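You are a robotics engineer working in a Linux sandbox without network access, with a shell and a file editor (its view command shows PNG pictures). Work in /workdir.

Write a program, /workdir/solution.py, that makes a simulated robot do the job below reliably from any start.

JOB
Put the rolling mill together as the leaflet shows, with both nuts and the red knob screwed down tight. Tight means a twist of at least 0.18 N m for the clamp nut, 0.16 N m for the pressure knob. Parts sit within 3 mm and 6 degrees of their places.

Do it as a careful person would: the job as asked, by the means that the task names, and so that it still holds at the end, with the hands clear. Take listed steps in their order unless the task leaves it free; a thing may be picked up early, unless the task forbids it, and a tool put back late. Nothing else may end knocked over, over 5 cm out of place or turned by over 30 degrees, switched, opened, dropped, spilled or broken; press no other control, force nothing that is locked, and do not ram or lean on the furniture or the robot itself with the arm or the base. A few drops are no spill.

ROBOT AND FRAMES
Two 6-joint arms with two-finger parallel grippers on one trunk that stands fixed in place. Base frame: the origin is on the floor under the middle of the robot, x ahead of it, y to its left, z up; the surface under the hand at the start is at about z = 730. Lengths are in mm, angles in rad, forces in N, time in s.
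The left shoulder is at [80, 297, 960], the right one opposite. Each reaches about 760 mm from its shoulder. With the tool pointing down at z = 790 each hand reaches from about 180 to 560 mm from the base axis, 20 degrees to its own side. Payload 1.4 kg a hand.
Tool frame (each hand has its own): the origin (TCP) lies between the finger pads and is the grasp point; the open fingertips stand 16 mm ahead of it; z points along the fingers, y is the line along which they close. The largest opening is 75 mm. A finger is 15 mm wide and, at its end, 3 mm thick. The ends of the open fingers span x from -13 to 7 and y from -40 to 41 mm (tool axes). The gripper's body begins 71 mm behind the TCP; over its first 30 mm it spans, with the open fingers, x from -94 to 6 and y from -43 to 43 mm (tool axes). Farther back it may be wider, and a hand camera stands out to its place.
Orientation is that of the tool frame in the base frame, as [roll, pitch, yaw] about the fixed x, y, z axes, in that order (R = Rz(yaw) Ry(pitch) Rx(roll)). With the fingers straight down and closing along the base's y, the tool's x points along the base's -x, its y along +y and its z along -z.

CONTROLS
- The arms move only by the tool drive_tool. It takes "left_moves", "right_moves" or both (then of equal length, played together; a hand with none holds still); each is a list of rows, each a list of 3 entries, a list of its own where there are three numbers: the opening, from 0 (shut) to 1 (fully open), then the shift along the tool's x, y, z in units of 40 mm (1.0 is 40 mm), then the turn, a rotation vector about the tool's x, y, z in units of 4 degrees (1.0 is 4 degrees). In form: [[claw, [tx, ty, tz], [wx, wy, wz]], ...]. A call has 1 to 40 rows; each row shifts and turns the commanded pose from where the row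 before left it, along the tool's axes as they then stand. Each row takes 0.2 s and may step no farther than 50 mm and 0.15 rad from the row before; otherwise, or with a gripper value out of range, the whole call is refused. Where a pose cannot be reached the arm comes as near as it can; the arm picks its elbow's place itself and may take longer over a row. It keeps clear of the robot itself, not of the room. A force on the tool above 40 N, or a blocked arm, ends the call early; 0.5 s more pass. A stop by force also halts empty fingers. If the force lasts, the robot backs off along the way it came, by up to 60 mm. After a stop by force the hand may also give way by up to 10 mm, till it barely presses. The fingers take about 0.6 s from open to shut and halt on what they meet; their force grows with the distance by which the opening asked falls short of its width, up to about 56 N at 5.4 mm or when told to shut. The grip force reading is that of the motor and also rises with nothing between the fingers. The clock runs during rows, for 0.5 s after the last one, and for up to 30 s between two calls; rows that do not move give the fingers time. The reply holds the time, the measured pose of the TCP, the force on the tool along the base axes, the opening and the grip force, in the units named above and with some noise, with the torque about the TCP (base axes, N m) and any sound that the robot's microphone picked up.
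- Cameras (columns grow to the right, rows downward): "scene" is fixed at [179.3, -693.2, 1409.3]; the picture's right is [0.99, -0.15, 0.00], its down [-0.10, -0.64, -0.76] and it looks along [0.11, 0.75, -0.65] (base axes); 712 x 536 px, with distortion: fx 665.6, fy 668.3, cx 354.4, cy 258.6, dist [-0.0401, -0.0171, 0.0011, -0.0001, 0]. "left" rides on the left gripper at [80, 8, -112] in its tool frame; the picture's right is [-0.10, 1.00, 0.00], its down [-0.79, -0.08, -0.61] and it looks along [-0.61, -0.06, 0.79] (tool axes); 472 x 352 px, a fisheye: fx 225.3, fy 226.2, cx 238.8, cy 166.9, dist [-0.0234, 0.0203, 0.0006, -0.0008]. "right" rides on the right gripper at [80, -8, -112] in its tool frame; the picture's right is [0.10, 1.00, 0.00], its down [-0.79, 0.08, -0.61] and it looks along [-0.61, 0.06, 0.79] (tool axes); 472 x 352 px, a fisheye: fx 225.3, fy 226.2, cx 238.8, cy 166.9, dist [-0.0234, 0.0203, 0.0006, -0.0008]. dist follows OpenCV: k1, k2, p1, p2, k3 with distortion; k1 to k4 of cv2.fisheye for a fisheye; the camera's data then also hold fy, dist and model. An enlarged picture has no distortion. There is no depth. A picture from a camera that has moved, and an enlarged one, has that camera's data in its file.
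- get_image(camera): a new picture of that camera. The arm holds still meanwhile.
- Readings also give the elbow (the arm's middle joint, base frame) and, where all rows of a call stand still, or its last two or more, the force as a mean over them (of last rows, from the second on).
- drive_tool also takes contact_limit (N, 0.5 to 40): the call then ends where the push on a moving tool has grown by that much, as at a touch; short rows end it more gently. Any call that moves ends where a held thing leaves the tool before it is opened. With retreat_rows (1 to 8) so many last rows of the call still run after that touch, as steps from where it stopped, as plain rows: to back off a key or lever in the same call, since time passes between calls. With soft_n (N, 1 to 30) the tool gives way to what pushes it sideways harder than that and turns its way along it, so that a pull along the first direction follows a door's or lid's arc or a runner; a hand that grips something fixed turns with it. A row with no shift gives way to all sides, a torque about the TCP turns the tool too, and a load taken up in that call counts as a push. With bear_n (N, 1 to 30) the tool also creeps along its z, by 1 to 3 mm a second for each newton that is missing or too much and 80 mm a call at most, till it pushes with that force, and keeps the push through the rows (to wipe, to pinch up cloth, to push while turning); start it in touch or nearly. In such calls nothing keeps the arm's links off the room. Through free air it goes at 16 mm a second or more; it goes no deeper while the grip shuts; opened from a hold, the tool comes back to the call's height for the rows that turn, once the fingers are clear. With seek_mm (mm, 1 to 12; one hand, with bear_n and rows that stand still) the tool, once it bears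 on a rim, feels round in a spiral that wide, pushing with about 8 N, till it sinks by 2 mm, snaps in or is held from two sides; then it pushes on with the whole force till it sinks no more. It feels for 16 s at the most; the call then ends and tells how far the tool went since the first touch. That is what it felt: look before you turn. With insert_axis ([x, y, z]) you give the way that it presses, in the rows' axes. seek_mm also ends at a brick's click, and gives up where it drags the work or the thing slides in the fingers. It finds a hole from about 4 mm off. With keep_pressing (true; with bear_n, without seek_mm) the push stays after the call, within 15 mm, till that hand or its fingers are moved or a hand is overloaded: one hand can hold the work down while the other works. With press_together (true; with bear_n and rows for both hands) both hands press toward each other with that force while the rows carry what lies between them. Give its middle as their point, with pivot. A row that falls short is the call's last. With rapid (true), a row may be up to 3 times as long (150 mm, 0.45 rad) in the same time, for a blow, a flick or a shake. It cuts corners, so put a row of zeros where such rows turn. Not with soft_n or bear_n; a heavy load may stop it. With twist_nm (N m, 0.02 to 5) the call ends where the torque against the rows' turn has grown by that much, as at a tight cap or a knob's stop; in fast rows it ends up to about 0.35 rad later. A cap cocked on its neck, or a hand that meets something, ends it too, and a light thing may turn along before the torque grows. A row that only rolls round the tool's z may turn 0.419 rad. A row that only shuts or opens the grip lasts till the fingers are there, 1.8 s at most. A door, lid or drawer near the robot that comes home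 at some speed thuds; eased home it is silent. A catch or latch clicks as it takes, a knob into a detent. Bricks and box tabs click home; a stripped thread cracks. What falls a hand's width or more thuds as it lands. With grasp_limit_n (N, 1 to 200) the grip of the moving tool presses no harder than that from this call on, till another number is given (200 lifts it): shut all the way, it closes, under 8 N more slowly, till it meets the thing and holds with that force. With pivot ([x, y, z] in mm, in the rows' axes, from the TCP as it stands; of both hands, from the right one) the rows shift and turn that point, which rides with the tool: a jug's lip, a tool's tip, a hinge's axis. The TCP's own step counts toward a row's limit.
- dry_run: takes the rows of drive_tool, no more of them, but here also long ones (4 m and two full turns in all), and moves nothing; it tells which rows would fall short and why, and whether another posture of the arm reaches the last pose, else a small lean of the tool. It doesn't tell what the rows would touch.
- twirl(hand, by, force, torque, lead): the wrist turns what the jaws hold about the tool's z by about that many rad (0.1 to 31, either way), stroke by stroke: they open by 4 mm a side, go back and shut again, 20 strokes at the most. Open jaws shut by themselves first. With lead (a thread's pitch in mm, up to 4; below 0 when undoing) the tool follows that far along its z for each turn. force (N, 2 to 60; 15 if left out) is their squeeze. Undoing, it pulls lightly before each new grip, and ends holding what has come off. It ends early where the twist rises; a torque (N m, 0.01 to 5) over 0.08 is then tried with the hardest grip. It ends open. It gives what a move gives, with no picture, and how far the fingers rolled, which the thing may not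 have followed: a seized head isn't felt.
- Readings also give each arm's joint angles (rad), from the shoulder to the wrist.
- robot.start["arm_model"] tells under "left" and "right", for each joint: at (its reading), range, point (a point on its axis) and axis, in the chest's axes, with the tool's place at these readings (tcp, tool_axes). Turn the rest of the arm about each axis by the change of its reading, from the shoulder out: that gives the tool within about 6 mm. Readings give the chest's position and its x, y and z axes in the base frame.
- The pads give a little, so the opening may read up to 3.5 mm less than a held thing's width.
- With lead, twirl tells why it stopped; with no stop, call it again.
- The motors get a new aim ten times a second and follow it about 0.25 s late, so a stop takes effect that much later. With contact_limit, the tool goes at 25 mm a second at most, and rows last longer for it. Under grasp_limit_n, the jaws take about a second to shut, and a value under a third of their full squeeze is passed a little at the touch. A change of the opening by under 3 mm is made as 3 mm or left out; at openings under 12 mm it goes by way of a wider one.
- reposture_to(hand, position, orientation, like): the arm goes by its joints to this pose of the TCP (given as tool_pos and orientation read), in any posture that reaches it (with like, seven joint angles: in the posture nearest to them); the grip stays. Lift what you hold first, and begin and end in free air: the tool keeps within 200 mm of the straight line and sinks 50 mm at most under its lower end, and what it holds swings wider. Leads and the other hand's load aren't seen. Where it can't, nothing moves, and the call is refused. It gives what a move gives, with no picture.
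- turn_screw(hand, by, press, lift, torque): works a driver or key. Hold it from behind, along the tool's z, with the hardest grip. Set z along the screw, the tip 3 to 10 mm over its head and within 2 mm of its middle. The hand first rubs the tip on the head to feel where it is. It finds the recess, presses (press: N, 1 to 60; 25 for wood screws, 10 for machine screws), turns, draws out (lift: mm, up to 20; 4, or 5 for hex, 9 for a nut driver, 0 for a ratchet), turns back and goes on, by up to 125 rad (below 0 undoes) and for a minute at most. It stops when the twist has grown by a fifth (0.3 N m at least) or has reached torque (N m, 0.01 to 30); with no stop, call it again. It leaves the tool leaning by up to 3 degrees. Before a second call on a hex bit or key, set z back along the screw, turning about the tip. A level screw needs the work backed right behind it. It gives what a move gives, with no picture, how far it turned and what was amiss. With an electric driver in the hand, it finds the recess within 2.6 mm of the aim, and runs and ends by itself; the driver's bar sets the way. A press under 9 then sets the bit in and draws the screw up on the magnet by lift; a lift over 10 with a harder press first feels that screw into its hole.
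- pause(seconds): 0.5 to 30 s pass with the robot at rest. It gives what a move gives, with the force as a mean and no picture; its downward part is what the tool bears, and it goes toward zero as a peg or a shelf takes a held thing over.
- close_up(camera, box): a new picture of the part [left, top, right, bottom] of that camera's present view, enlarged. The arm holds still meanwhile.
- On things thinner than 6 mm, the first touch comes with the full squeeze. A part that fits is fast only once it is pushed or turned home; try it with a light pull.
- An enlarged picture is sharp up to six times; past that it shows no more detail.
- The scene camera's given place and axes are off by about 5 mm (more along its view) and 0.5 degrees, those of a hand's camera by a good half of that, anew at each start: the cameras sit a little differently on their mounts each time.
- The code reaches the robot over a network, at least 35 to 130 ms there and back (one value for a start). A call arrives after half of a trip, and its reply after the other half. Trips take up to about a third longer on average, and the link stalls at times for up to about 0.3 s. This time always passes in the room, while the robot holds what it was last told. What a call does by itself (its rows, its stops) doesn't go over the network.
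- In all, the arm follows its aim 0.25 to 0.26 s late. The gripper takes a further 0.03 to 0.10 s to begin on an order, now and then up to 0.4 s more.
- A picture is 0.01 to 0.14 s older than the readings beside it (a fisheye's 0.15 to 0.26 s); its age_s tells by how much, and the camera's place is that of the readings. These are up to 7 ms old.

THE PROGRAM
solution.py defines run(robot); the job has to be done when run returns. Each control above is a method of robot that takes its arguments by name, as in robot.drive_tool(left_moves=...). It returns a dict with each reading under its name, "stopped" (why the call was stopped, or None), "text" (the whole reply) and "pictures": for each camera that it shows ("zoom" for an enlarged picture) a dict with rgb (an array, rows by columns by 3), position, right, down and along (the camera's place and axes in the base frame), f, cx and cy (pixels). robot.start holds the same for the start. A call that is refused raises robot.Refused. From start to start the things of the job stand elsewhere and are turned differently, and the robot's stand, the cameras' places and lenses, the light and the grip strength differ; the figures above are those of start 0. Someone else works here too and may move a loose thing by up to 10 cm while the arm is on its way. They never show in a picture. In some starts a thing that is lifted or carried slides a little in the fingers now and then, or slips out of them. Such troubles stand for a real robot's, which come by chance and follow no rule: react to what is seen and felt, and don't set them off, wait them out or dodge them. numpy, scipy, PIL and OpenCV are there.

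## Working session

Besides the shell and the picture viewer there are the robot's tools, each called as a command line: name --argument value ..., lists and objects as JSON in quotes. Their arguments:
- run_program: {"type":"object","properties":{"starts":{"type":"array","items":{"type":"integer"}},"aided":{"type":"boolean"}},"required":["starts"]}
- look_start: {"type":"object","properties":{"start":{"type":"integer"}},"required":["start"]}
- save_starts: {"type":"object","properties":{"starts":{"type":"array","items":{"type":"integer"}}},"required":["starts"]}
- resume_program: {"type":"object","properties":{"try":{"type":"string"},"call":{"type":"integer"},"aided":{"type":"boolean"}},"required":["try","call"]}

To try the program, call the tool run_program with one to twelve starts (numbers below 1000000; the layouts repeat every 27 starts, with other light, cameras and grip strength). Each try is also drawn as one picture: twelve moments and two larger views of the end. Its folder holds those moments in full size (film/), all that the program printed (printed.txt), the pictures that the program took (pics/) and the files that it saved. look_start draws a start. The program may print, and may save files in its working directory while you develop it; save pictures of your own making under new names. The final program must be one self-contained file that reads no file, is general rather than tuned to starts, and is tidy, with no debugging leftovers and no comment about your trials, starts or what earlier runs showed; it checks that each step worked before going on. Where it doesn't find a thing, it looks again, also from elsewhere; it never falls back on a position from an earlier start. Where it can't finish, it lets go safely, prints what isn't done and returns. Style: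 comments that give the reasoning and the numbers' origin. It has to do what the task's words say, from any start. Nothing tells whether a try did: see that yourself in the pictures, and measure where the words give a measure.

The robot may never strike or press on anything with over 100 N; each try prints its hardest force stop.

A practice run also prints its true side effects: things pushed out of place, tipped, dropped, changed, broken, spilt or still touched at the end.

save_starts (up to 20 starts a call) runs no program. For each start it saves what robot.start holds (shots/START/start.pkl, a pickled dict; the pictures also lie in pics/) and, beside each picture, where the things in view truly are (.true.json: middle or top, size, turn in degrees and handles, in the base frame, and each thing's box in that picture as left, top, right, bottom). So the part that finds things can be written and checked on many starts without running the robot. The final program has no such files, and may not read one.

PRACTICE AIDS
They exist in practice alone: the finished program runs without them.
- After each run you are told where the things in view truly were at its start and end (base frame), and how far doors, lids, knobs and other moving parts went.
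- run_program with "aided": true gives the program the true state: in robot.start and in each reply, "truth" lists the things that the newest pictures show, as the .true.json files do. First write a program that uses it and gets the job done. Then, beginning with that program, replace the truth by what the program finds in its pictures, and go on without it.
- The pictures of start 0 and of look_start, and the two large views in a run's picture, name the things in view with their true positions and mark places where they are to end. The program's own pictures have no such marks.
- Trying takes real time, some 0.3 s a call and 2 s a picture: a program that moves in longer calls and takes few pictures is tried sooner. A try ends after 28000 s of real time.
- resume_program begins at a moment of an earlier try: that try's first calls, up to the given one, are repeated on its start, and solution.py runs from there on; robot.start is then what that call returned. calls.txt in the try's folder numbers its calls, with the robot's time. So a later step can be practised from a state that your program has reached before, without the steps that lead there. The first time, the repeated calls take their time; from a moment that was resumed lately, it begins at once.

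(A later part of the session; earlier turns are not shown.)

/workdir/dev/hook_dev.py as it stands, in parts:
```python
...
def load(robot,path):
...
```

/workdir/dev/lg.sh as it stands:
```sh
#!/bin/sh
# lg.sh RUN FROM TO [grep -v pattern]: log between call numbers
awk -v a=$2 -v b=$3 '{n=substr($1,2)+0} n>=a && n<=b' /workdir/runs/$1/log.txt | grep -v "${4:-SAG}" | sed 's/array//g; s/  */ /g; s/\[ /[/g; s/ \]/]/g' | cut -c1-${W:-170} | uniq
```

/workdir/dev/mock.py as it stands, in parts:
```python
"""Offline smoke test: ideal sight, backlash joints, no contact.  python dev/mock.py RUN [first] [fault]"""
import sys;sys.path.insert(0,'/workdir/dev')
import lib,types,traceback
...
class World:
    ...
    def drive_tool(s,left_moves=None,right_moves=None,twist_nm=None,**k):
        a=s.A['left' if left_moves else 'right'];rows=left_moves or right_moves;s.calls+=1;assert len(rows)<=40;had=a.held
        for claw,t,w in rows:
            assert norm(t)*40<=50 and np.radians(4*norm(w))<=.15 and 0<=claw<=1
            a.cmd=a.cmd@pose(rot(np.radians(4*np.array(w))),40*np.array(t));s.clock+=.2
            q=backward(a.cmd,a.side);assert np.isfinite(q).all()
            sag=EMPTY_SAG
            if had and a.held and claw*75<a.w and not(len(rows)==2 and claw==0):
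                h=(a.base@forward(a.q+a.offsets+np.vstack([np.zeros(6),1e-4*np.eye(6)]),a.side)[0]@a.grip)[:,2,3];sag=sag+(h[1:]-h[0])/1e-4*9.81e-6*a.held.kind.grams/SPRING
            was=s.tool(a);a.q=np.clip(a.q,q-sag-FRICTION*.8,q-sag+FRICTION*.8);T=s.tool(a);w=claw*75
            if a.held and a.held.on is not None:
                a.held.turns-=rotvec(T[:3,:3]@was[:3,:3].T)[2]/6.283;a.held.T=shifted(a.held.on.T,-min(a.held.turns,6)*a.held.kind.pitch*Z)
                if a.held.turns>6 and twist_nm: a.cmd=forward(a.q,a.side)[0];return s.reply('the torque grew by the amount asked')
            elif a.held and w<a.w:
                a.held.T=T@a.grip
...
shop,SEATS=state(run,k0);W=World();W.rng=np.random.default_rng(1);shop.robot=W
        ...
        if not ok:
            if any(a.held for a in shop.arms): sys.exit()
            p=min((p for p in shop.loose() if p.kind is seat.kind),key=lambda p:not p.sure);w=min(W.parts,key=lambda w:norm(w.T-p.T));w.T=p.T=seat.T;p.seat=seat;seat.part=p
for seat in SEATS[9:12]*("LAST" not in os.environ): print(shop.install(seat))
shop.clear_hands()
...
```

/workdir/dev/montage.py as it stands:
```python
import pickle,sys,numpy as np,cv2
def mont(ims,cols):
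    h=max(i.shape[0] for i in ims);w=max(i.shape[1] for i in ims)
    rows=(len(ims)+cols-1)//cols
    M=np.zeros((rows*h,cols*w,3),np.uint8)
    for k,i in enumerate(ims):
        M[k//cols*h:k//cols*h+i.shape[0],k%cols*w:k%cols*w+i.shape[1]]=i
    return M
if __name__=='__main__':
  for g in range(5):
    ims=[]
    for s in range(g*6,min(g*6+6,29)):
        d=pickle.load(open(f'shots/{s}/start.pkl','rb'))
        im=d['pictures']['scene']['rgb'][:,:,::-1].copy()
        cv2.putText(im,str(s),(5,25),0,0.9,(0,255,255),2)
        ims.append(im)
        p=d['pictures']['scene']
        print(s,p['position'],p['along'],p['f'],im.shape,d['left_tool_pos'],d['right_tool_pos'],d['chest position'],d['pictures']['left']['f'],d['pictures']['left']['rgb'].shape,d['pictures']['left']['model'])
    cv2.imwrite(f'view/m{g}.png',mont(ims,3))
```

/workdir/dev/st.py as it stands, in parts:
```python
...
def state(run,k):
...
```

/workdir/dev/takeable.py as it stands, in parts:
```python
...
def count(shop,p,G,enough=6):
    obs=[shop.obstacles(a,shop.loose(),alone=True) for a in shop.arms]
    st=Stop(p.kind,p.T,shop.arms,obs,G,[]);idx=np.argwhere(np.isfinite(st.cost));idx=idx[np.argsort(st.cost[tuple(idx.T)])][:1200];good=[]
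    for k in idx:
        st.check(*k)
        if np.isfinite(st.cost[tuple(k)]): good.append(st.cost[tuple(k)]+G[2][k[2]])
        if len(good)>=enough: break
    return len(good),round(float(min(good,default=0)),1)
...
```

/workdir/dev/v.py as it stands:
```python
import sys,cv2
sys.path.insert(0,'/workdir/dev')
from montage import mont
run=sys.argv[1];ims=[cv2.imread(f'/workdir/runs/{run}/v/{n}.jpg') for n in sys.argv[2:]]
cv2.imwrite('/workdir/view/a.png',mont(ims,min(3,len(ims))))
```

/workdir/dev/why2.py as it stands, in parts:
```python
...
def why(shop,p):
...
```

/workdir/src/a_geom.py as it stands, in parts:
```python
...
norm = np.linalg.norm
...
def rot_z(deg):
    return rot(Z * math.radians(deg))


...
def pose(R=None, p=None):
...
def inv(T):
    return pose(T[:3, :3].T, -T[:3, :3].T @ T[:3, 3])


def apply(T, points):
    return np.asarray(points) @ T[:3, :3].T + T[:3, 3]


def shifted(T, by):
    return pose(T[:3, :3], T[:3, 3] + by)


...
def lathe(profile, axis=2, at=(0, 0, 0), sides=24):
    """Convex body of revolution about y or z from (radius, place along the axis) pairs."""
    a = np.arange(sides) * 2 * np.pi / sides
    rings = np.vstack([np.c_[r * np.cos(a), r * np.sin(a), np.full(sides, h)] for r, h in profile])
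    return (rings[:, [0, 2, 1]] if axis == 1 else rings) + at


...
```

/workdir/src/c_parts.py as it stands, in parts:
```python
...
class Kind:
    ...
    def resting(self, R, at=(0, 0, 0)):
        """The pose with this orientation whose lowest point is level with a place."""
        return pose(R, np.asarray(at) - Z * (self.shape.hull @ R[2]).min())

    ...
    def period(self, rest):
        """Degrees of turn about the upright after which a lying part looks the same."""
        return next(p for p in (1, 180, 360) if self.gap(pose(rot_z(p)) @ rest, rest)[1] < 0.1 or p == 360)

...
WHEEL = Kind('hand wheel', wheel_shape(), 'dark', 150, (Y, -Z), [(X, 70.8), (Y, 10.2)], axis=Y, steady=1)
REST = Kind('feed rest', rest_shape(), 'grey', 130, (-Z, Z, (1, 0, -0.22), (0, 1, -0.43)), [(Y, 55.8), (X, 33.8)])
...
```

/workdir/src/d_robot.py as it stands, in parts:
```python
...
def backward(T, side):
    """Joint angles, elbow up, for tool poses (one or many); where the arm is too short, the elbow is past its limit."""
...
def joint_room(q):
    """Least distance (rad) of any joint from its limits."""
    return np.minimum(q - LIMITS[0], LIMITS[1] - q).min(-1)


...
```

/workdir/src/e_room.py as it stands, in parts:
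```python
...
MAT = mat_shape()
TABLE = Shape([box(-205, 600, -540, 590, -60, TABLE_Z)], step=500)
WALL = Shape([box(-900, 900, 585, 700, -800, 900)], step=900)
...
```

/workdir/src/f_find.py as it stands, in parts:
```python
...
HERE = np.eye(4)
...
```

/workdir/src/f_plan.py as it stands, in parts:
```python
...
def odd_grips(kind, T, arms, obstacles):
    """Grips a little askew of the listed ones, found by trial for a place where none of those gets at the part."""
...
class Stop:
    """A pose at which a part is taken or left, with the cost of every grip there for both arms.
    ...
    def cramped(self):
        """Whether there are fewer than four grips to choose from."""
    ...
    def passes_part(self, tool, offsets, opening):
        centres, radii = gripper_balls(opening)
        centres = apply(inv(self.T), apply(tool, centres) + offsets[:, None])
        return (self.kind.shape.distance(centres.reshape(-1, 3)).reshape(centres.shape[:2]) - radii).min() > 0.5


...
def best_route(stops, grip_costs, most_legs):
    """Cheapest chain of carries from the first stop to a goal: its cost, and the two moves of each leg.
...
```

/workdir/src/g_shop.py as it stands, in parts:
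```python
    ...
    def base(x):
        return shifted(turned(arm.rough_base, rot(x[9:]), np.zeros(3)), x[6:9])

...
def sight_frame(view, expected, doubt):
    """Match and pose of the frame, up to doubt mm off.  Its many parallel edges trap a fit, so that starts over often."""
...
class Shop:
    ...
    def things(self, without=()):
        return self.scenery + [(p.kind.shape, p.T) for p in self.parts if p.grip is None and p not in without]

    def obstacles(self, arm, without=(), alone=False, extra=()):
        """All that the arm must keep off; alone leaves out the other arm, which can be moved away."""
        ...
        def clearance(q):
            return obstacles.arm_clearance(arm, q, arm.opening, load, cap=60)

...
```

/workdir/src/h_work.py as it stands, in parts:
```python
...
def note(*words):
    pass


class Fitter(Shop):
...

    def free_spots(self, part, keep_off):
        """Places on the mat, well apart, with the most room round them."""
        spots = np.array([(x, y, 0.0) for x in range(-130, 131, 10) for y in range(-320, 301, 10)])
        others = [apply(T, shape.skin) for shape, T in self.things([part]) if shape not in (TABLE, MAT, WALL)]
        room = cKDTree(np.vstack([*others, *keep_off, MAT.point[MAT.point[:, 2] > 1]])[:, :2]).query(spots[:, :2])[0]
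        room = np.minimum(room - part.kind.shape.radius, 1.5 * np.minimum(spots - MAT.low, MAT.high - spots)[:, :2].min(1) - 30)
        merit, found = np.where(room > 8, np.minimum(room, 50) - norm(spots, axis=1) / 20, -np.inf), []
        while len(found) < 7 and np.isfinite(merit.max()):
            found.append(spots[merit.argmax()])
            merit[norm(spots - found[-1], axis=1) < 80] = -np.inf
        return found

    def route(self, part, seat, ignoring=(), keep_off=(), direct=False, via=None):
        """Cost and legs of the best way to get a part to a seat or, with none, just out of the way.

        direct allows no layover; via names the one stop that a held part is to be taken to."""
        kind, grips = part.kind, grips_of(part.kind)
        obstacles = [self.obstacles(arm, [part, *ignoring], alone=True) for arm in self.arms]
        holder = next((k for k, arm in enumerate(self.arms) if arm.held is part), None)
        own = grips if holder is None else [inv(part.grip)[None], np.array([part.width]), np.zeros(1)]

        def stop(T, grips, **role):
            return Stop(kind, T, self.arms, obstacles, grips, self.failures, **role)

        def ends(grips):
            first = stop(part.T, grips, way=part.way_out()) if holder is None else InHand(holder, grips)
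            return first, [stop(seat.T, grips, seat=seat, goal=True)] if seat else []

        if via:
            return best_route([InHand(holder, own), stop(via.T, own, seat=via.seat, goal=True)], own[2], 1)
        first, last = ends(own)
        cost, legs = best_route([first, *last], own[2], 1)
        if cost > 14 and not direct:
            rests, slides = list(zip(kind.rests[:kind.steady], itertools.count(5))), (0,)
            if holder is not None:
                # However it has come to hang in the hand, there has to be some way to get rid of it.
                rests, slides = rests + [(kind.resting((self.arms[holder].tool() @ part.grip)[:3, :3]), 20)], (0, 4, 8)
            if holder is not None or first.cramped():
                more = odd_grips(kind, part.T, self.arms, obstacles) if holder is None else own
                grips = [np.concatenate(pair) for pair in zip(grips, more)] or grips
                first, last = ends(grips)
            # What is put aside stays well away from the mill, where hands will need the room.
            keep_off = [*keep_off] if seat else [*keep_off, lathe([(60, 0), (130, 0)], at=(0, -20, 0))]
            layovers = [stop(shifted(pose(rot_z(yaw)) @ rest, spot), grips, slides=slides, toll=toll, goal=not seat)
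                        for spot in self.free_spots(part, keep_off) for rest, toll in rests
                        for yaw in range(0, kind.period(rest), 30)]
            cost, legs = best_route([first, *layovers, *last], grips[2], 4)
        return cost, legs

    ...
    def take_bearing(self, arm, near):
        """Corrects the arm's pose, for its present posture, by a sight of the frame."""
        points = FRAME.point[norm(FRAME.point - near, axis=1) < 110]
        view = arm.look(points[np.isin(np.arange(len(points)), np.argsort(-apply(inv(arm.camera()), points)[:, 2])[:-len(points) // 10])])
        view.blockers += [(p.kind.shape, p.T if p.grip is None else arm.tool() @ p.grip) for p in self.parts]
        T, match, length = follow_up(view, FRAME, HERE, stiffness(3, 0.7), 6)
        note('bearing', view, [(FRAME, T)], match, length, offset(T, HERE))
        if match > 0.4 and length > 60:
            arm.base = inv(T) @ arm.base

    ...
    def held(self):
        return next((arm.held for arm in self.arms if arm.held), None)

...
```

```bash
cd /workdir && dev/lg.sh 025_start12 94 116 "xxx" | cut -c1-130 | head -32;  dev/lg.sh 025_start12 206 247 "xxx" | cut -c1-130 | head -60; python dev/v.py 025_start12 $(grep "^c24[0-7] fit\|^c254 fit\|^c255 bea" runs/025_start12/log.txt | sed 's/.*#\([0-9]*\).*/\1/')
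```

```text
c94 inspect #17
c94 inspect #18
c94 found [171. -21. -1.] 31.79 [('clamp nut', ([171., -20., -1.]), ([0., -0., 1.]))] 279
c94 route clamp nut l tilt30 x[-0.7 0.5 -0.5] w24+14 s0 @[170. -19. 9.] > l tilt30 x[-0.8 0.4 -0.5] w24+22 s0 @[39. 271. 18.]
c97 fit #19 0.00 0.00 [0. 0. 0. 0. 0. 0.]
c102 fit #20 0.80 61.37 [0.8 -0.4 0.4 0.7 0. -0.]
c102 near [121.3 5.6 75.7]
c103 SAG left None [-315.0, 1154.0, 895.0, 556.0, -106.0, -222.0] [-227.4, 267.5, -387.8, -236.5, 518.9, -484.5]
c104 fit #21 0.90 196.46 [2.6 2.8 -0.5 -0.2 -0.1 0.]
c104 near [112. 3.5 81.3]
c105 SAG left None [-307.0, 1161.0, 884.0, 557.0, -112.0, -227.0] [-234.2, 284.2, -392.5, -229.2, 513.3, -498.1]
c106 fit #22 0.89 188.37 [-1.4 -3.1 -0.2 0. -0.1 0.]
c106 near [96.1 1.2 84.2]
c106 SETBACK the hand did not get round the clamp nut
c107 route clamp nut l tilt42 x[-0.7 0.1 -0.7] w24+22 s0 @[170. -19. 10.] > l tilt42 x[-0.5 0.5 -0.7] w24+22 s0 @[-111. -246. 20.]
c109 fit #23 0.89 95.28 [0.3 0. 2.4 0.2 -0.2 0.]
c111 fit #24 0.90 186.81 [-0.7 -0.7 -2.2 -0.3 0.4 -0.]
c111 near [69.1 40.4 90.8]
c112 SAG left None [-348.0, 968.0, 1358.0, 60.0, 126.0, 222.0] [-208.0, 259.4, -135.1, -568.9, 427.7, -585.6]
c113 fit #25 0.91 188.95 [1. 3.3 0.8 -0.1 -0. 0.]
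c113 near [68.8 41.2 87.]
c114 SAG left None [-340.0, 965.0, 1360.0, 58.0, 119.0, 218.0] [-215.2, 262.5, -132.2, -582.6, 430.2, -603.0]
c115 fit #26 0.90 184.10 [-0.4 -2.9 -0.4 0.1 -0. 0.]
c115 near [61.6 38.7 85.4]
c115 SETBACK the hand did not get round the clamp nut
c116 STEP 0 short bearing block real 400 cpu 80 sim 314 {'drive_tool': 223, 'close_up': 36}
c206 inspect #43
c206 inspect #44
c206 found [134. 173. 10.] 41.58 [('short bearing block', ([135., 172., 10.]), ([-0., -0., 1.]))] 713
c206 route short bearing block l tilt45 x[-0.5 0.5 -0.7] w24+14 s0 @[124. 183. 20.] > l tilt45 x[-0.7 0. -0.7] w24+16 s12 @[-16. -
c208 fit #45 0.77 349.67 [0.4 1.2 1. -0.3 0. 0.4]
c210 fit #46 0.74 358.83 [2.6 -1.6 0.8 -0. 0.3 4.8]
c210 near [26.2 16. 28.3]
c211 SAG left None [179.0, 767.0, 1732.0, 46.0, -541.0, -696.0] [-2.8, 6.8, 1.4, 19.0, 9.1, 2.9]
c212 fit #47 0.78 364.15 [0.1 -2.3 0.3 0.1 0. -0.4]
c212 near [26.8 16.7 36.2]
c213 SAG left None [174.0, 766.0, 1730.0, 51.0, -539.0, -699.0] [3.0, -1.2, 6.4, 27.0, 7.0, 0.2]
c214 fit #48 0.87 360.99 [-3.1 2.1 0.1 0.1 -0.1 -4.3]
c214 near [27. 12.2 33.4]
c214 SETBACK the hand did not get round the short bearing block
c215 route short bearing block l tilt15 x[-0.7 0.7 -0.3] w24+9 s0 @[124. 182. 22.] > l tilt15 x[-1. 0. -0.3] w24+16 s24 @[-15. -44
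c217 fit #49 0.90 387.94 [-0.5 -0.5 -1.1 -0.5 -0.3 -2.4]
c219 fit #50 0.90 388.63 [0.3 2. -0.7 -0.3 -0.3 0.4]
c219 near [20.9 3.1 11.3]
c220 SAG left None [36.0, 1022.0, 1070.0, 835.0, -173.0, -823.0] [1.7, -1.1, 7.2, -6.1, -2.4, -0.8]
c221 fit #51 0.92 358.71 [0.2 -0.2 0.7 0.1 0. -0.1]
c221 near [19.8 5.9 12.7]
c222 SAG left None [35.0, 1023.0, 1066.0, 839.0, -171.0, -823.0] [1.5, -4.0, -11.0, 3.9, -0.7, -2.4]
c223 fit #52 0.92 336.33 [-1.5 0.5 0.6 0.1 0.1 -2.7]
c223 near [8.8 0.5 10.7]
c223 SETBACK the hand did not get round the short bearing block
c224 route short bearing block l tilt31 x[-0.6 0.7 -0.5] w24+9 s0 @[130. 177. 23.] > l tilt30 x[-0.9 0. -0.5] w24+16 s12 @[-4. -44
c226 fit #53 0.92 339.72 [-0.7 0.9 0.5 0.3 0.2 0.]
c228 fit #54 0.90 313.59 [0.9 -3.7 -0.3 0.2 0. -0.1]
c228 near [2.1 5.7 3.5]
c229 SAG left None [98.0, 881.0, 1355.0, 553.0, -387.0, -885.0] [-3.3, 2.1, 0.5, -3.1, -0.1, 1.2]
c230 fit #55 0.91 314.05 [-0.9 0.3 -0.1 0. 0.2 -0.2]
c230 near [5.5 4.7 1.2]
c231 SAG left None [99.0, 882.0, 1354.0, 559.0, -388.0, -890.0] [-0.7, -2.6, -2.0, -0.7, -1.3, -0.1]
c232 fit #56 0.90 336.11 [0. 0.9 0.3 0.1 0.1 0.1]
c232 near [0.6 1. 2.2]
c234 fit #57 0.91 333.71 [-0. -1.1 -0.7 0. -0. 0.1]
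c234 near [2.2 0.4 1.6]
c235 SAG left None [72.0, 959.0, 1318.0, 506.0, -376.0, -859.0] [-2.4, 4.3, -5.8, 2.6, -3.4, 1.8]
c236 fit #58 0.91 333.65 [0.2 1. 0.3 -0.1 -0.1 0.]
c236 near [1.6 0.2 0.6]
c237 width 23.90 24.10
c240 fit #59 0.92 322.92 [-0. 0.2 -0.3 -0.2 0.5 -0.2]
c242 fit #60 0.93 321.82 [0.4 -0. -0.1 0. 0. 0.]
c243 bearing #61 0.19 1173.27 [-3.9 6.2 -0.6 0.3 -0.3 -0.1]
c245 SAG left short bearing block [-575.0, 410.0, 1705.0, 545.0, 308.0, 523.0] [-0.4, -7.1, -6.7, -11.0, 3.4, 0.1]
c246 fit #62 0.93 321.16 [0.3 -0.1 -0.1 -0.1 -0.1 -0.]
c247 bearing #63 0.14 1337.53 [0.1 2.8 -2.9 0.2 0.2 0.1]
c247 lined up [0.8 -0.1 1. -0.2 -0.1 0.1] [-0.2 -1.3 -3. -36.5 5.9 2.9]
```

View /workdir/view/a.png

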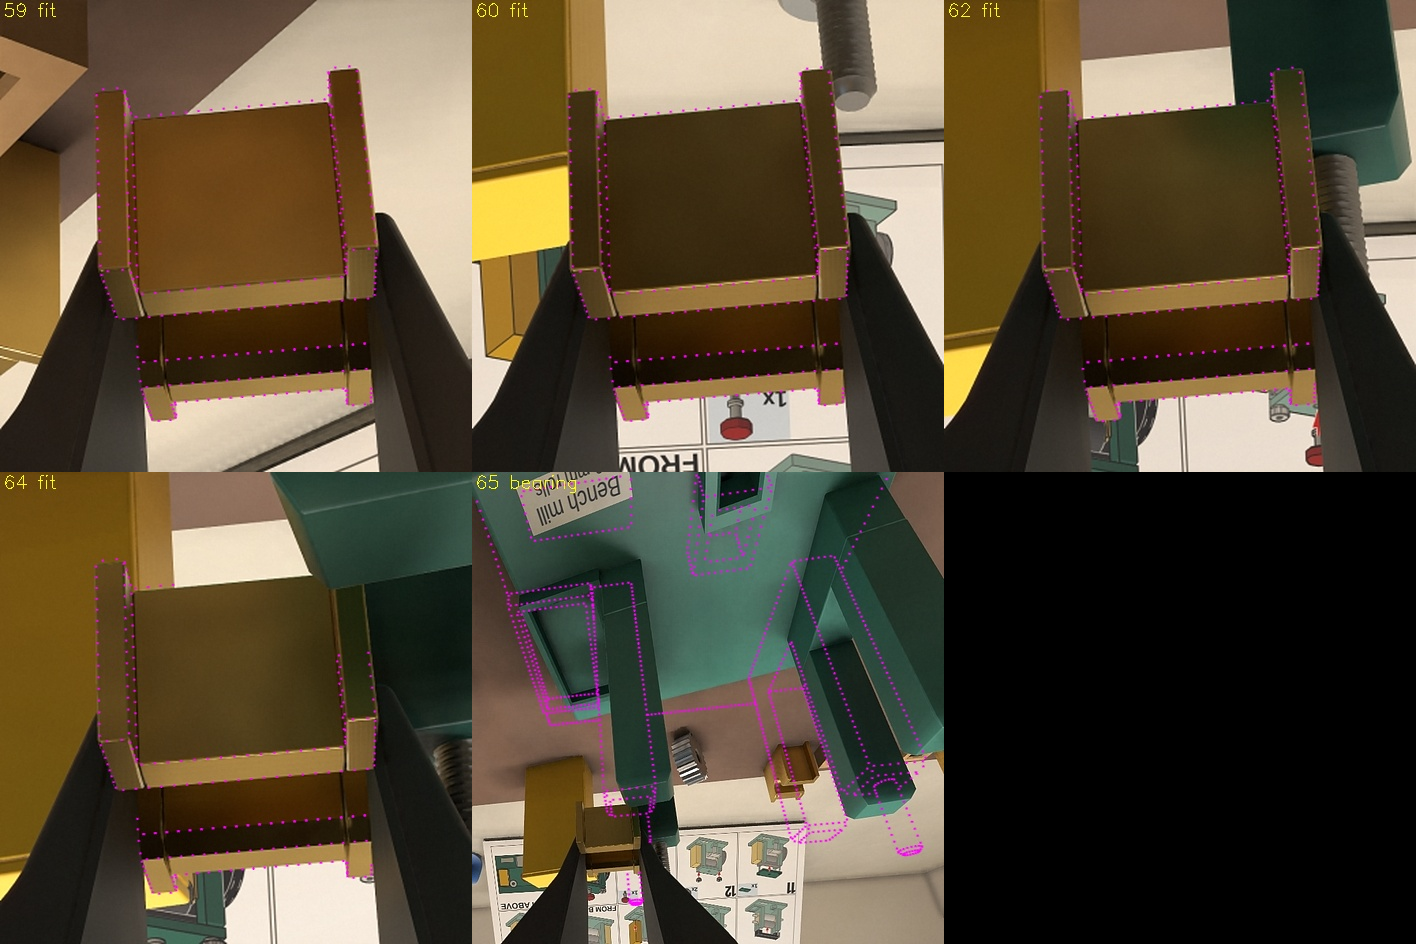

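```bash
cd /workdir && python - <<'E'
p='src/h_work.py';s=open(p).read()
s=s.replace('''        note('bearing', view''','''        if match < 0.4 and length > 250:            # the frame stands loose, and may have been shifted
            match, T = sight_frame(view, HERE, 25)
        note('bearing', view''')
open(p,'w').write(s)
p='dev/mock.py';s=open(p).read()
s=s.replace("q=backward(a.cmd,a.side);assert np.isfinite(q).all()","q=backward(a.cmd,a.side);assert np.isfinite(q).all()\n            if joint_room(q)<-.01: print('   OUT OF REACH',q)")
open(p,'w').write(s)
E
cat dev/mockall.sh; (OMP_NUM_THREADS=1 LAST=2 timeout 500 python dev/mock.py 1 2>&1 | cut -c1-250 | tail -22) & (OMP_NUM_THREADS=1 LAST=10 ROOM=1 timeout 500 python dev/mock.py 18 10 2>&1 | cut -c1-250 | tail -22 > /tmp/m18) ; wait; cat /tmp/m18
```

```text
mkdir -p /workdir/mock; cd /workdir
echo "$@" | tr ' ' '\n' | xargs -P ${P:-2} -I{} sh -c 'OMP_NUM_THREADS=1 nice timeout 1500 python dev/mock.py {} > mock/{}.txt 2>&1'
room 0
   short bearing block l tilt30 z[ 0.5  0.1 -0.9] x[-0.9 -0.1 -0.5] w24+22 s0 @[ 27. 308.  21.] > l tilt30 z[ 0.5  0.  -0.9] x[-0.9  0.  -0.5] w24+16 s12 @[ -4. -44.  61.]
0 short bearing block ok cpu 5 sim 50
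   short bearing block r tilt0 z[ 0.  0. -1.] x[-1.  -0.1 -0. ] w24+14 s0 @[  80. -125.   24.] > r tilt0 z[ 0.  0. -1.] x[-0. -1. -0.] w24+22 s0 @[-110. -172.   24.]
   short bearing block l tilt0 z[-0. -0. -1.] x[ 0.  1. -0.] w24+22 s0 @[-111. -169.   22.] > l tilt0 z[ 0.  0. -1.] x[-1.  0. -0.] w24+16 s6 @[-2. 44. 64.]
1 short bearing block ok cpu 11 sim 109
   plain roller l tilt15 z[-0.2  0.1 -1. ] x[-0.3 -1.   0. ] w34+14 s0 @[-150.  185.   25.] > l tilt30 z[ 0.5 -0.  -0.9] x[0. 1. 0.] w34+7 s12 @[-4.  8. 59.]
no way to take the plain roller was found
no way to take the plain roller was found
no way to take the plain roller was found
no way to take the plain roller was found
no way to take the plain roller was found
no way to take the plain roller was found
no way to take the plain roller was found
no way to take the plain roller was found
2 plain roller FAILED cpu 4 sim 44
   feed rest l tilt30 z[-0.1 -0.5 -0.9] x[-0.2 -0.9  0.5] w34+22 s0 @[ 88. -28.  55.] > l tilt30 z[ 0.2  0.4 -0.9] x[0.4 0.8 0.5] w34+22 s0 @[-118.  133.   55.]
no way to take the hand wheel was found
no way to take the hand wheel was found
no way to take the hand wheel was found
room 80.4000000000005
no way to take the hand wheel was found
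no way to take the hand wheel was found
no way to take the hand wheel was found
no way to take the hand wheel was found
no way to take the hand wheel was found
no way to take the hand wheel was found
no way to take the hand wheel was found
no way to take the hand wheel was found
10 hand wheel FAILED cpu 74 sim 46
total sim 132.20000000000073 calls 71
```

```bash
cd /workdir && cat dev/why2.py; cat > /tmp/a.py <<'E'
import sys;sys.path.insert(0,'/workdir/dev')
import os;os.environ['LAST']='2';os.environ['Q']='1';sys.argv=['m','1','2']
src=open('/workdir/dev/mock.py').read().replace('sys.exit()','break').split('for seat in SEATS[9:12]')[0]
exec(src)
p=shop.held();a=shop.arms[0];print(p.grip,p.width,a.tool())
print(shop.free_spots(p,[]),shop.free_spots(p,[lathe([(60, 0), (130, 0)], at=(0, -20, 0))]))
own=[inv(p.grip)[None],np.array([p.width]),np.zeros(1)];obs=[shop.obstacles(a,[p],alone=True) for a in shop.arms]
st=Stop(p.kind,SEATS[2].T,shop.arms,obs,own,[],seat=SEATS[2],goal=True)
for key in np.argwhere(np.isfinite(st.cost[:1])):
    tool=st.T@p.kind.twins[key[1]]@own[0][0]
    print(key,tool[:3,2],[round(st.clearance(0,tool,[z*Z],41),1) for z in (0,6,12,26,60,94,124)])
E
OMP_NUM_THREADS=1 python /tmp/a.py 2>&1 | tail -40
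```

```text
import sys;sys.path.insert(0,'/workdir/dev')
from st import *
NM={id(v):k for k,v in SH.items()};NM.update({id(TABLE):'table',id(MAT):'mat',id(WALL):'wall',id(BENCH):'bench'})
def why(shop,p):
    G=grips_of(p.kind);obs=[shop.obstacles(a,[p],alone=True) for a in shop.arms]
    st=Stop(p.kind,p.T,shop.arms,obs,G,[]);idx=np.argwhere(np.isfinite(st.cost));idx=idx[np.random.default_rng(0).permutation(len(idx))[:200]];C=collections.Counter()
    for k,t,g in idx:
        arm=shop.arms[k];tool=p.T@p.kind.twins[t]@G[0][g];bad=set()
        for by in (0,45):
            T=shifted(tool,by*Z);c,r=gripper_balls(G[1][g]+9)
            for sh,B in obs[k].things:
                o=Obstacles([(sh,inv(B))])
                if o.clearance(apply(T,c),r)<2: bad.add(('hand',NM[id(sh)]))
                if o.clearance(*arm.link_balls(arm.reach(T)))<2: bad.add(('link',NM[id(sh)]))
        C[arm.name[0],tuple(sorted(bad))]+=1
    print(p.kind.name,p.T[:3,3].round(),C.most_common(6))
if __name__=='__main__':
  for run,first in zip(sys.argv[1::2],map(int,sys.argv[2::2])):
    shop,seats=state(run,first)
    for seat in seats[:first]:
        if not seat.part: p=next(p for p in shop.loose() if p.kind is seat.kind);p.T=shifted(seat.T,-6*Z*bool(seat.twist));p.seat=seat;seat.part=p
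    for p in shop.loose():
        if p.kind is seats[first].kind: why(shop,p)
no way to take the plain roller was found
no way to take the plain roller was found
no way to take the plain roller was found
no way to take the plain roller was found
no way to take the plain roller was found
no way to take the plain roller was found
no way to take the plain roller was found
no way to take the plain roller was found
2 plain roller FAILED cpu 4 sim 37
[[ 0.    1.    0.   -8.79]
 [ 0.97 -0.    0.26 -0.05]
 [ 0.26  0.   -0.97  6.63]
 [ 0.    0.    0.    1.  ]] 34 [[  -0.29   -0.92   -0.25 -150.87]
 [  -0.96    0.28    0.07  184.1 ]
 [   0.01    0.26   -0.97   69.92]
 [   0.      0.      0.      1.  ]]
[] []
[0 0 0] [ 0.26  0.   -0.97] [-6.0, -4.6, -4.6, -0.3, 9.3, 10.0, 10.0]
[0 1 0] [ 0.  0. -1.] [-6.3, -6.3, -6.3, -3.4, 4.8, 10.0, 10.0]
[ 0 20  0] [ 0.97  0.   -0.26] [-35.6, -29.6, -23.6, -17.9, -6.3, 9.2, 10.0]
[ 0 21  0] [ 0.87  0.   -0.5 ] [-6.5, -6.5, -6.5, -2.2, 8.5, 10.0, 10.0]
[ 0 22  0] [ 0.71  0.   -0.71] [-5.6, -5.6, -5.6, 2.7, 8.3, 10.0, 10.0]
[ 0 23  0] [ 0.5   0.   -0.87] [-7.3, -1.3, 1.3, 4.2, 9.0, 10.0, 10.0]
```

```bash
cd /workdir && cat > /tmp/b.py <<'E'
import sys;sys.path.insert(0,'/workdir/dev')
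from st import *
shop,seats=state('18',0);print(shop.arms[0].base[:3,3])
for p in shop.parts: print(p.kind.name,p.T[:3,3].round(),p.T[2,:3].round(2))
E
OMP_NUM_THREADS=1 python /tmp/b.py; cp shots/18/pics/000_scene.png view/a.png
```

```text
[-451.  -34. -739.]
short bearing block [ 35. 283.  10.] [0. 0. 1.]
short bearing block [ -98. -122.   10.] [0. 0. 1.]
tall bearing block [199. 203.   8.] [0. 0. 1.]
tall bearing block [201. 265.   8.] [0. 0. 1.]
plain roller [-108.  223.   17.] [0. 0. 1.]
dimpled roller [-40. 252.  17.] [-0.26  0.    0.97]
pressure yoke [-132. -224.   13.] [0. 0. 1.]
bridge plate [ -35. -247.   13.] [0. 0. 1.]
steel gear [196. 153.  -2.] [0. 1. 0.]
steel gear [-113.   46.   19.] [0. 0. 1.]
gear guard [  61. -405.    5.] [0. 1. 0.]
hand wheel [169. -23.   2.] [ 0.    0.99 -0.14]
feed rest [ 89. -24.  32.] [0. 0. 1.]
clamp nut [141.  39.   8.] [0. 0. 1.]
clamp nut [-105.  -76.    8.] [0. 0. 1.]
pressure knob [  50. -135.   14.] [0.   0.97 0.24]
```

View /workdir/view/a.png

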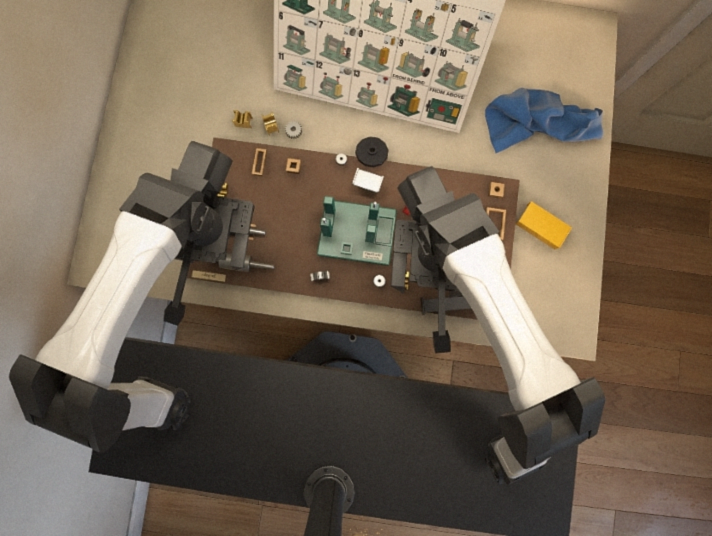

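```bash
cd /workdir && cat > /tmp/b.py <<'E'
import sys;sys.path.insert(0,'/workdir/dev')
from why2 import *
shop,seats=state('18',0)
p=next(p for p in shop.parts if p.kind is WHEEL);print(p.T)
why(shop,p)
shop.parts=[q for q in shop.parts if q.kind is not REST];why(shop,p)
obs=[shop.obstacles(a,[p],alone=True) for a in shop.arms]
t=time.time();G=odd_grips(p.kind,p.T,shop.arms,obs);print(time.time()-t)
st=Stop(p.kind,p.T,shop.arms,obs,G,[]);print(st.cramped(),sum(map(bool,st.moves.values())))
for g in range(-6,0):
    tool=p.T@G[0][g];print(tool[:3,2],tool[:3,1],tool[:3,3],G[1][g],round(G[2][g],1),[round(st.clearance(k,tool,[0*Z,45*Z],75),1) for k in (0,1)],st.passes_part(tool,np.zeros((1,3)),75))
print(shop.route(p,seats[10])[0])
import json
for f in glob.glob('/workdir/shots/18/pics/*scene.true.json'):
    d=json.load(open(f));print([t for t in (d if isinstance(d,list) else d['things']) if 'wheel' in t['name']])
E
OMP_NUM_THREADS=1 python /tmp/b.py
```

```text
[[ -0.    -0.14  -0.99 169.  ]
 [ -1.     0.     0.   -23.  ]
 [  0.     0.99  -0.14   2.33]
 [  0.     0.     0.     1.  ]]
hand wheel [169. -23.   2.] [(('r', (('hand', 'feed rest'), ('hand', 'mat'))), 2), (('r', (('hand', 'FRAME'), ('hand', 'feed rest'), ('hand', 'mat'), ('hand', 'table'))), 1), (('l', (('hand', 'FRAME'), ('hand', 'feed rest'), ('hand', 'mat'))), 1), (('l', (('hand', 'FRAME'), ('hand', 'feed rest'), ('hand', 'table'))), 1), (('l', (('hand', 'FRAME'), ('hand', 'feed rest'), ('hand', 'mat'), ('hand', 'table'))), 1), (('l', (('hand', 'FRAME'),)), 1)]
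hand wheel [169. -23.   2.] [(('l', (('hand', 'FRAME'), ('hand', 'mat'))), 2), (('l', (('hand', 'FRAME'),)), 2), (('r', (('hand', 'mat'),)), 2), (('r', (('hand', 'FRAME'), ('hand', 'mat'), ('hand', 'table'))), 1), (('l', (('hand', 'FRAME'), ('hand', 'table'))), 1), (('l', (('hand', 'FRAME'), ('hand', 'mat'), ('hand', 'table'))), 1)]
3.6510818004608154
False 4
[ 0.47 -0.46 -0.76] [ 0.6   0.8  -0.11] [169.02 -20.37  12.57] 70.8 6.6 [3.5, -1] True
[ 0.64 -0.08 -0.77] [0.12 0.99 0.  ] [163.   -20.84   6.8 ] 70.8 4.9 [2.3, -1] True
[ 0.6  -0.08 -0.8 ] [ 0.14  0.99 -0.  ] [170.63 -21.1    7.17] 70.8 5.2 [2.4, -1] False
[ 0.29 -0.62 -0.73] [ 0.84  0.53 -0.12] [166.27 -20.31  11.93] 70.8 5.9 [3.1, -1] True
[ 0.62 -0.13 -0.77] [0.2  0.98 0.  ] [166.52 -23.95   6.15] 70.8 4.8 [1.5, -1] True
[ 0.65 -0.1  -0.76] [0.15 0.99 0.  ] [166.19 -21.51   6.17] 70.8 6.5 [1.6, -1] True
19.27875076028365
[{'name': 'hand wheel', 'centre': [620.0, 11.0, 742.0], 'size': [20.0, 72.0, 72.0], 'yaw': 180.0, 'tilt': 98, 'foot_top_z': [724.0, 760.0], 'box': [355, 136, 389, 167]}]
```

```bash
cd /workdir && python - <<'E'
p='src/h_work.py';s=open(p).read()
a=s.index("    def free_spots");b=s.index("    def route")
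s=s[:a]+'''    def free_poses(self, part, rests, keep_off):
        """Ways to set a part down, each with the toll of its rest, at the places on the mat with the most room."""
        kind, spots = part.kind, np.array([(x, y, 0.0) for x in range(-130, 131, 10) for y in range(-320, 301, 10)])
        others = [apply(T, shape.skin) for shape, T in self.things([part]) if shape not in (TABLE, MAT, WALL)]
        taken = cKDTree(np.vstack([*others, *keep_off, MAT.point[MAT.point[:, 2] > 1]])[:, :2])
        room = np.minimum(taken.query(spots[:, :2])[0] - min(kind.shape.radius, 36),
                          1.5 * np.minimum(spots - MAT.low, MAT.high - spots)[:, :2].min(1) - 30)
        merit, found = np.where(room > 8, np.minimum(room, 50) - norm(spots, axis=1) / 20, -np.inf), []
        while len(found) < 7 and np.isfinite(merit.max()):
            found.append(spots[merit.argmax()])
            merit[norm(spots - found[-1], axis=1) < 80] = -np.inf
        poses = [(shifted(pose(rot_z(yaw)) @ rest, spot), toll)
                 for spot in found for rest, toll in rests for yaw in range(0, kind.period(rest), 30)]
        return [(T, toll) for T, toll in poses if taken.query(apply(T, kind.shape.skin)[:, :2])[0].min() > 8]

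'''+s[b:]
a=s.index("            rests, slides = list(zip(");b=s.index("            cost, legs = best_route([first, *layovers")
s=s[:a]+'''            rests, slides, poses = list(zip(kind.rests[:kind.steady], itertools.count(5))), (0,), []
            if holder is not None:
                # However it has come to hang in the hand, there has to be some way to get rid of it.
                rests.append((kind.resting((self.arms[holder].tool() @ part.grip)[:3, :3]), 20))
                poses = [(part.T, 25)] if apply(part.T, kind.shape.hull)[:, 2].min() < 10 else []
            if holder is not None or first.cramped():
                more = odd_grips(kind, part.T, self.arms, obstacles) if holder is None else own
                grips, slides = [np.concatenate(pair) for pair in zip(grips, more)] or grips, (0, 4, 8)
                first, last = ends(grips)
            # What is put aside stays well away from the mill, where hands will need the room.
            poses += self.free_poses(part, rests, keep_off if seat else [*keep_off, lathe([(60, 0), (130, 0)], at=(0, -20, 0))])
            layovers = [stop(T, grips, slides=slides, toll=toll, goal=not seat) for T, toll in poses]
'''+s[b:]
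open(p,'w').write(s)
E
(OMP_NUM_THREADS=1 LAST=5 timeout 500 python dev/mock.py 1 2>&1 | sed 's/ [zx]\[[^]]*\]//g' | cut -c1-250 | tail -22) & (OMP_NUM_THREADS=1 LAST=0 timeout 500 python dev/mock.py 18 2>&1 | sed 's/ [zx]\[[^]]*\]//g'| cut -c1-250 | tail -22 > /tmp/m18) ; wait; cat /tmp/m18
```

```text
room 0
   short bearing block l tilt30 w24+22 s0 @[ 27. 308.  21.] > l tilt30 w24+16 s12 @[ -4. -44.  61.]
0 short bearing block ok cpu 5 sim 50
   short bearing block r tilt0 w24+14 s0 @[  80. -125.   24.] > r tilt0 w24+22 s0 @[-110. -172.   24.]
   short bearing block l tilt0 w24+22 s0 @[-111. -169.   22.] > l tilt0 w24+16 s6 @[-2. 44. 64.]
1 short bearing block ok cpu 11 sim 109
   plain roller l tilt15 w34+14 s0 @[-150.  185.   25.] > l tilt30 w34+7 s12 @[-4.  8. 59.]
   plain roller hand > l tilt0 w34+22 s0 @[ 36. 272.  24.]
   plain roller l tilt15 w34+22 s0 @[ 35. 275.  22.] > l tilt33 w34+16 s12 @[-3.  6. 58.]
2 plain roller ok cpu 28 sim 101
   tall bearing block l tilt0 w24+22 s0 @[ 91. 113.  37.] > l tilt0 w24+16 s0 @[ -2. -44.  96.]
3 tall bearing block ok cpu 6 sim 58
   tall bearing block l tilt0 w24+22 s0 @[-130.  -51.   29.] > l tilt0 w24+16 s6 @[-6. 44. 88.]
4 tall bearing block ok cpu 4 sim 55
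   dimpled roller l tilt0 w34+22 s0 @[-40. 235.  25.] > l tilt30 w34+16 s0 @[-4. 12. 93.]
5 dimpled roller ok cpu 3 sim 52
total sim 430.7999999999881 calls 238
   hand wheel l tilt37 w71+4 s0 @[165. -22.   8.] > l tilt29 w71+4 s8 @[ 29. 173.  16.]
   hand wheel hand > l tilt29 w71+4 s8 @[ 27. 168.  14.]
room 42.60000000000006
   short bearing block l tilt45 w24+22 s0 @[-113. -123.   19.] > l tilt45 w24+16 s0 @[-16. -44.  59.]
0 short bearing block ok cpu 5 sim 68
total sim 117.60000000000085 calls 56
```

```bash
cd /workdir && dev/lg.sh 025_start5 495 570 "SAG\|near\|inspect" | cut -c1-150 | head -60; python dev/v.py 025_start5 $(dev/lg.sh 025_start5 512 536 | grep "fit" | sed 's/.*#\([0-9]*\).*/\1/' | tail -6)
```

```text
c495 advance 7.82 [-0.2 -0.3 0.2 -0.2 0.1 0.1]
c499 fit #202 0.85 434.73 [-2.3 -0.1 -2. -0.3 0.2 -0.7]
c499 route steel gear r tilt45 x[-0.4 -0.6 -0.7] w37+22 s0 @[-128. -230. 19.] > r tilt45 x[-0. -0.7 -0.7] w37+16 s0 @[-0. -76. 55.]
c501 fit #203 0.77 407.45 [0.3 -0.3 -0.9 0.1 -0. 0.2]
c503 fit #204 0.79 364.95 [0.2 0.2 0.2 -0. 0. -0.1]
c505 fit #205 0.84 339.52 [0.3 -0.3 0.2 0.2 -0.1 0.1]
c506 width 32.80 37.20
c509 fit #206 0.87 296.94 [-0.6 -0.7 -0.3 -0.2 0.1 0.]
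c512 fit #207 0.85 291.51 [-0. 0.1 0. 0.2 0. 0.3]
c513 bearing #208 0.65 535.13 [-0.4 1.3 -0.8 0.4 0.1 0.1]
c516 fit #209 0.80 150.73 [-0.1 0.3 -0.1 -0. -0. -0.2]
c517 bearing #210 0.59 553.04 [-0.1 -2. 1.1 -0.4 0.3 0.1]
c517 lined up [0.3 1.2 -0. 0.3 -0.4 -0.4] [0.1 -0.5 -3.5 0.4 1.6 0.6]
c518 advance 17.00 [0.8 -0.3 -0.1 -0.7 -0.3 0.]
c519 advance 27.86 [0.5 -1.1 -0.1 -0.6 -0.3 0.1]
c520 fit #211 0.89 118.83 [-0.3 -1.4 -0.7 -7.3 0. 3.7]
c521 bearing #212 0.61 424.36 [0.6 2.1 -1. -0.4 -0.4 0.2]
c521 end [-0.3 -5.1 -0.1 -7.3 0.3 3.5]
c525 bearing #213 0.57 597.74 [0.9 -2.2 -0.3 -0.1 0.2 -0.4]
c526 fit #214 0.80 311.61 [0. -5.1 0.2 0.3 0. -0.1]
c526 measure 0.80 311.61 [-0. -4.9 0.1 0.3 0. -0.1] -0.22
c528 bearing #215 0.62 1219.78 [0.6 1. -0.5 -0.2 -0.1 0.2]
c529 fit #216 0.78 491.23 [-0.2 -3.6 0.8 -0.1 -0. -0.1]
c529 measure 0.78 491.23 [-0.1 -2.9 0.1 -0.1 0. -0.1] -0.95
c531 bearing #217 0.53 936.75 [0.6 -1.9 -0.3 -0.1 0.1 -0.1]
c532 fit #218 0.80 495.57 [-0. -3.2 0.2 -0.3 0. 0.2]
c532 measure 0.80 495.57 [-0. -3. 0.1 -0.3 0. 0.2] -0.28
c535 bearing #219 0.61 1159.84 [0.8 -2.6 -0.7 -0.3 -0. -0.]
c536 fit #220 0.93 406.94 [-0.5 -2.7 0.4 0. 0. -0.1]
c536 measure 0.93 406.94 [-0.1 -2.7 -0. 0. 0. -0.1] -0.54
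c536 SETBACK the steel gear does not sit in its place
c536 route steel gear r tilt45 x[-0. -0.7 -0.7] w37+22 s0 @[-0. -79. 55.] > r tilt45 x[-0. -0.7 -0.7] w37+16 s0 @[-0. -76. 55.]
c539 fit #221 0.82 322.85 [-0. -0.5 -1. -0.1 0. 0.3]
c541 fit #222 0.86 252.01 [-0.4 0.3 -0. -0.1 -0. 0.1]
c543 fit #223 0.86 180.99 [0.2 0.4 0.3 0.1 0. 0.]
c544 width 32.80 37.20
c547 fit #224 0.84 290.08 [-0.1 -0.9 0.1 0.1 0. -0.]
c549 fit #225 0.87 290.05 [-0. -0. 0. -0. 0. 0.]
c550 bearing #226 0.64 508.91 [0.1 0.5 -1.4 0.3 -0.1 0.2]
c553 fit #227 0.80 154.00 [0. 0.2 -0. -0.1 0. 0.]
c554 bearing #228 0.51 454.51 [0.7 -0. 0.9 0.1 -0.1 -0.1]
c554 lined up [0.8 -0.3 2. -0. -0.1 -0.1] [0.6 0.4 -3.7 -4.3 13. -0.9]
c556 fit #229 0.81 133.82 [-0.1 0.2 -0. 0.2 -0. 0.1]
c557 bearing #230 0.56 458.73 [0.1 0. -0.5 -0.6 0.1 -0.3]
c557 lined up [0.2 -0.6 -0.4 0.5 0.1 0.2] [0.3 0.2 -3.2 -0.9 1.7 0.]
c558 advance 17.00 [-0.5 0.3 0.7 0.1 0.3 -0.1]
c559 advance 29.68 [-0.6 -0.2 0.7 -0.1 0.3 -0.2]
c560 fit #231 0.86 142.99 [-0.2 -1.2 -0.9 -8.5 0. 1.9]
c561 bearing #232 0.55 341.19 [-0.8 1.9 0.4 0.6 0.1 0.4]
c561 end [-0.6 -2.6 0.3 -8.9 0.3 1.2]
c565 bearing #233 0.60 603.74 [1.7 -3.1 0.6 -0.6 -0.2 -0.3]
c566 fit #234 0.81 320.48 [-0.1 -2.5 -0.1 0. -0. -0.]
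c566 measure 0.81 320.48 [-0.1 -2.6 -0. 0. 0. -0.] 0.11
c568 bearing #235 0.60 1128.79 [1.3 -2.1 -0.9 -0.2 0. -0.1]
c569 fit #236 0.77 506.80 [-0.7 -0.5 -0.2 -0.1 0. -0.2]
c569 measure 0.77 506.80 [-0.6 -0.3 -0.4 -0.1 0. -0.2] -0.24
c569 STEP 8 steel gear real 2098 cpu 220 sim 1411 {'drive_tool': 1596, 'close_up': 212}
```

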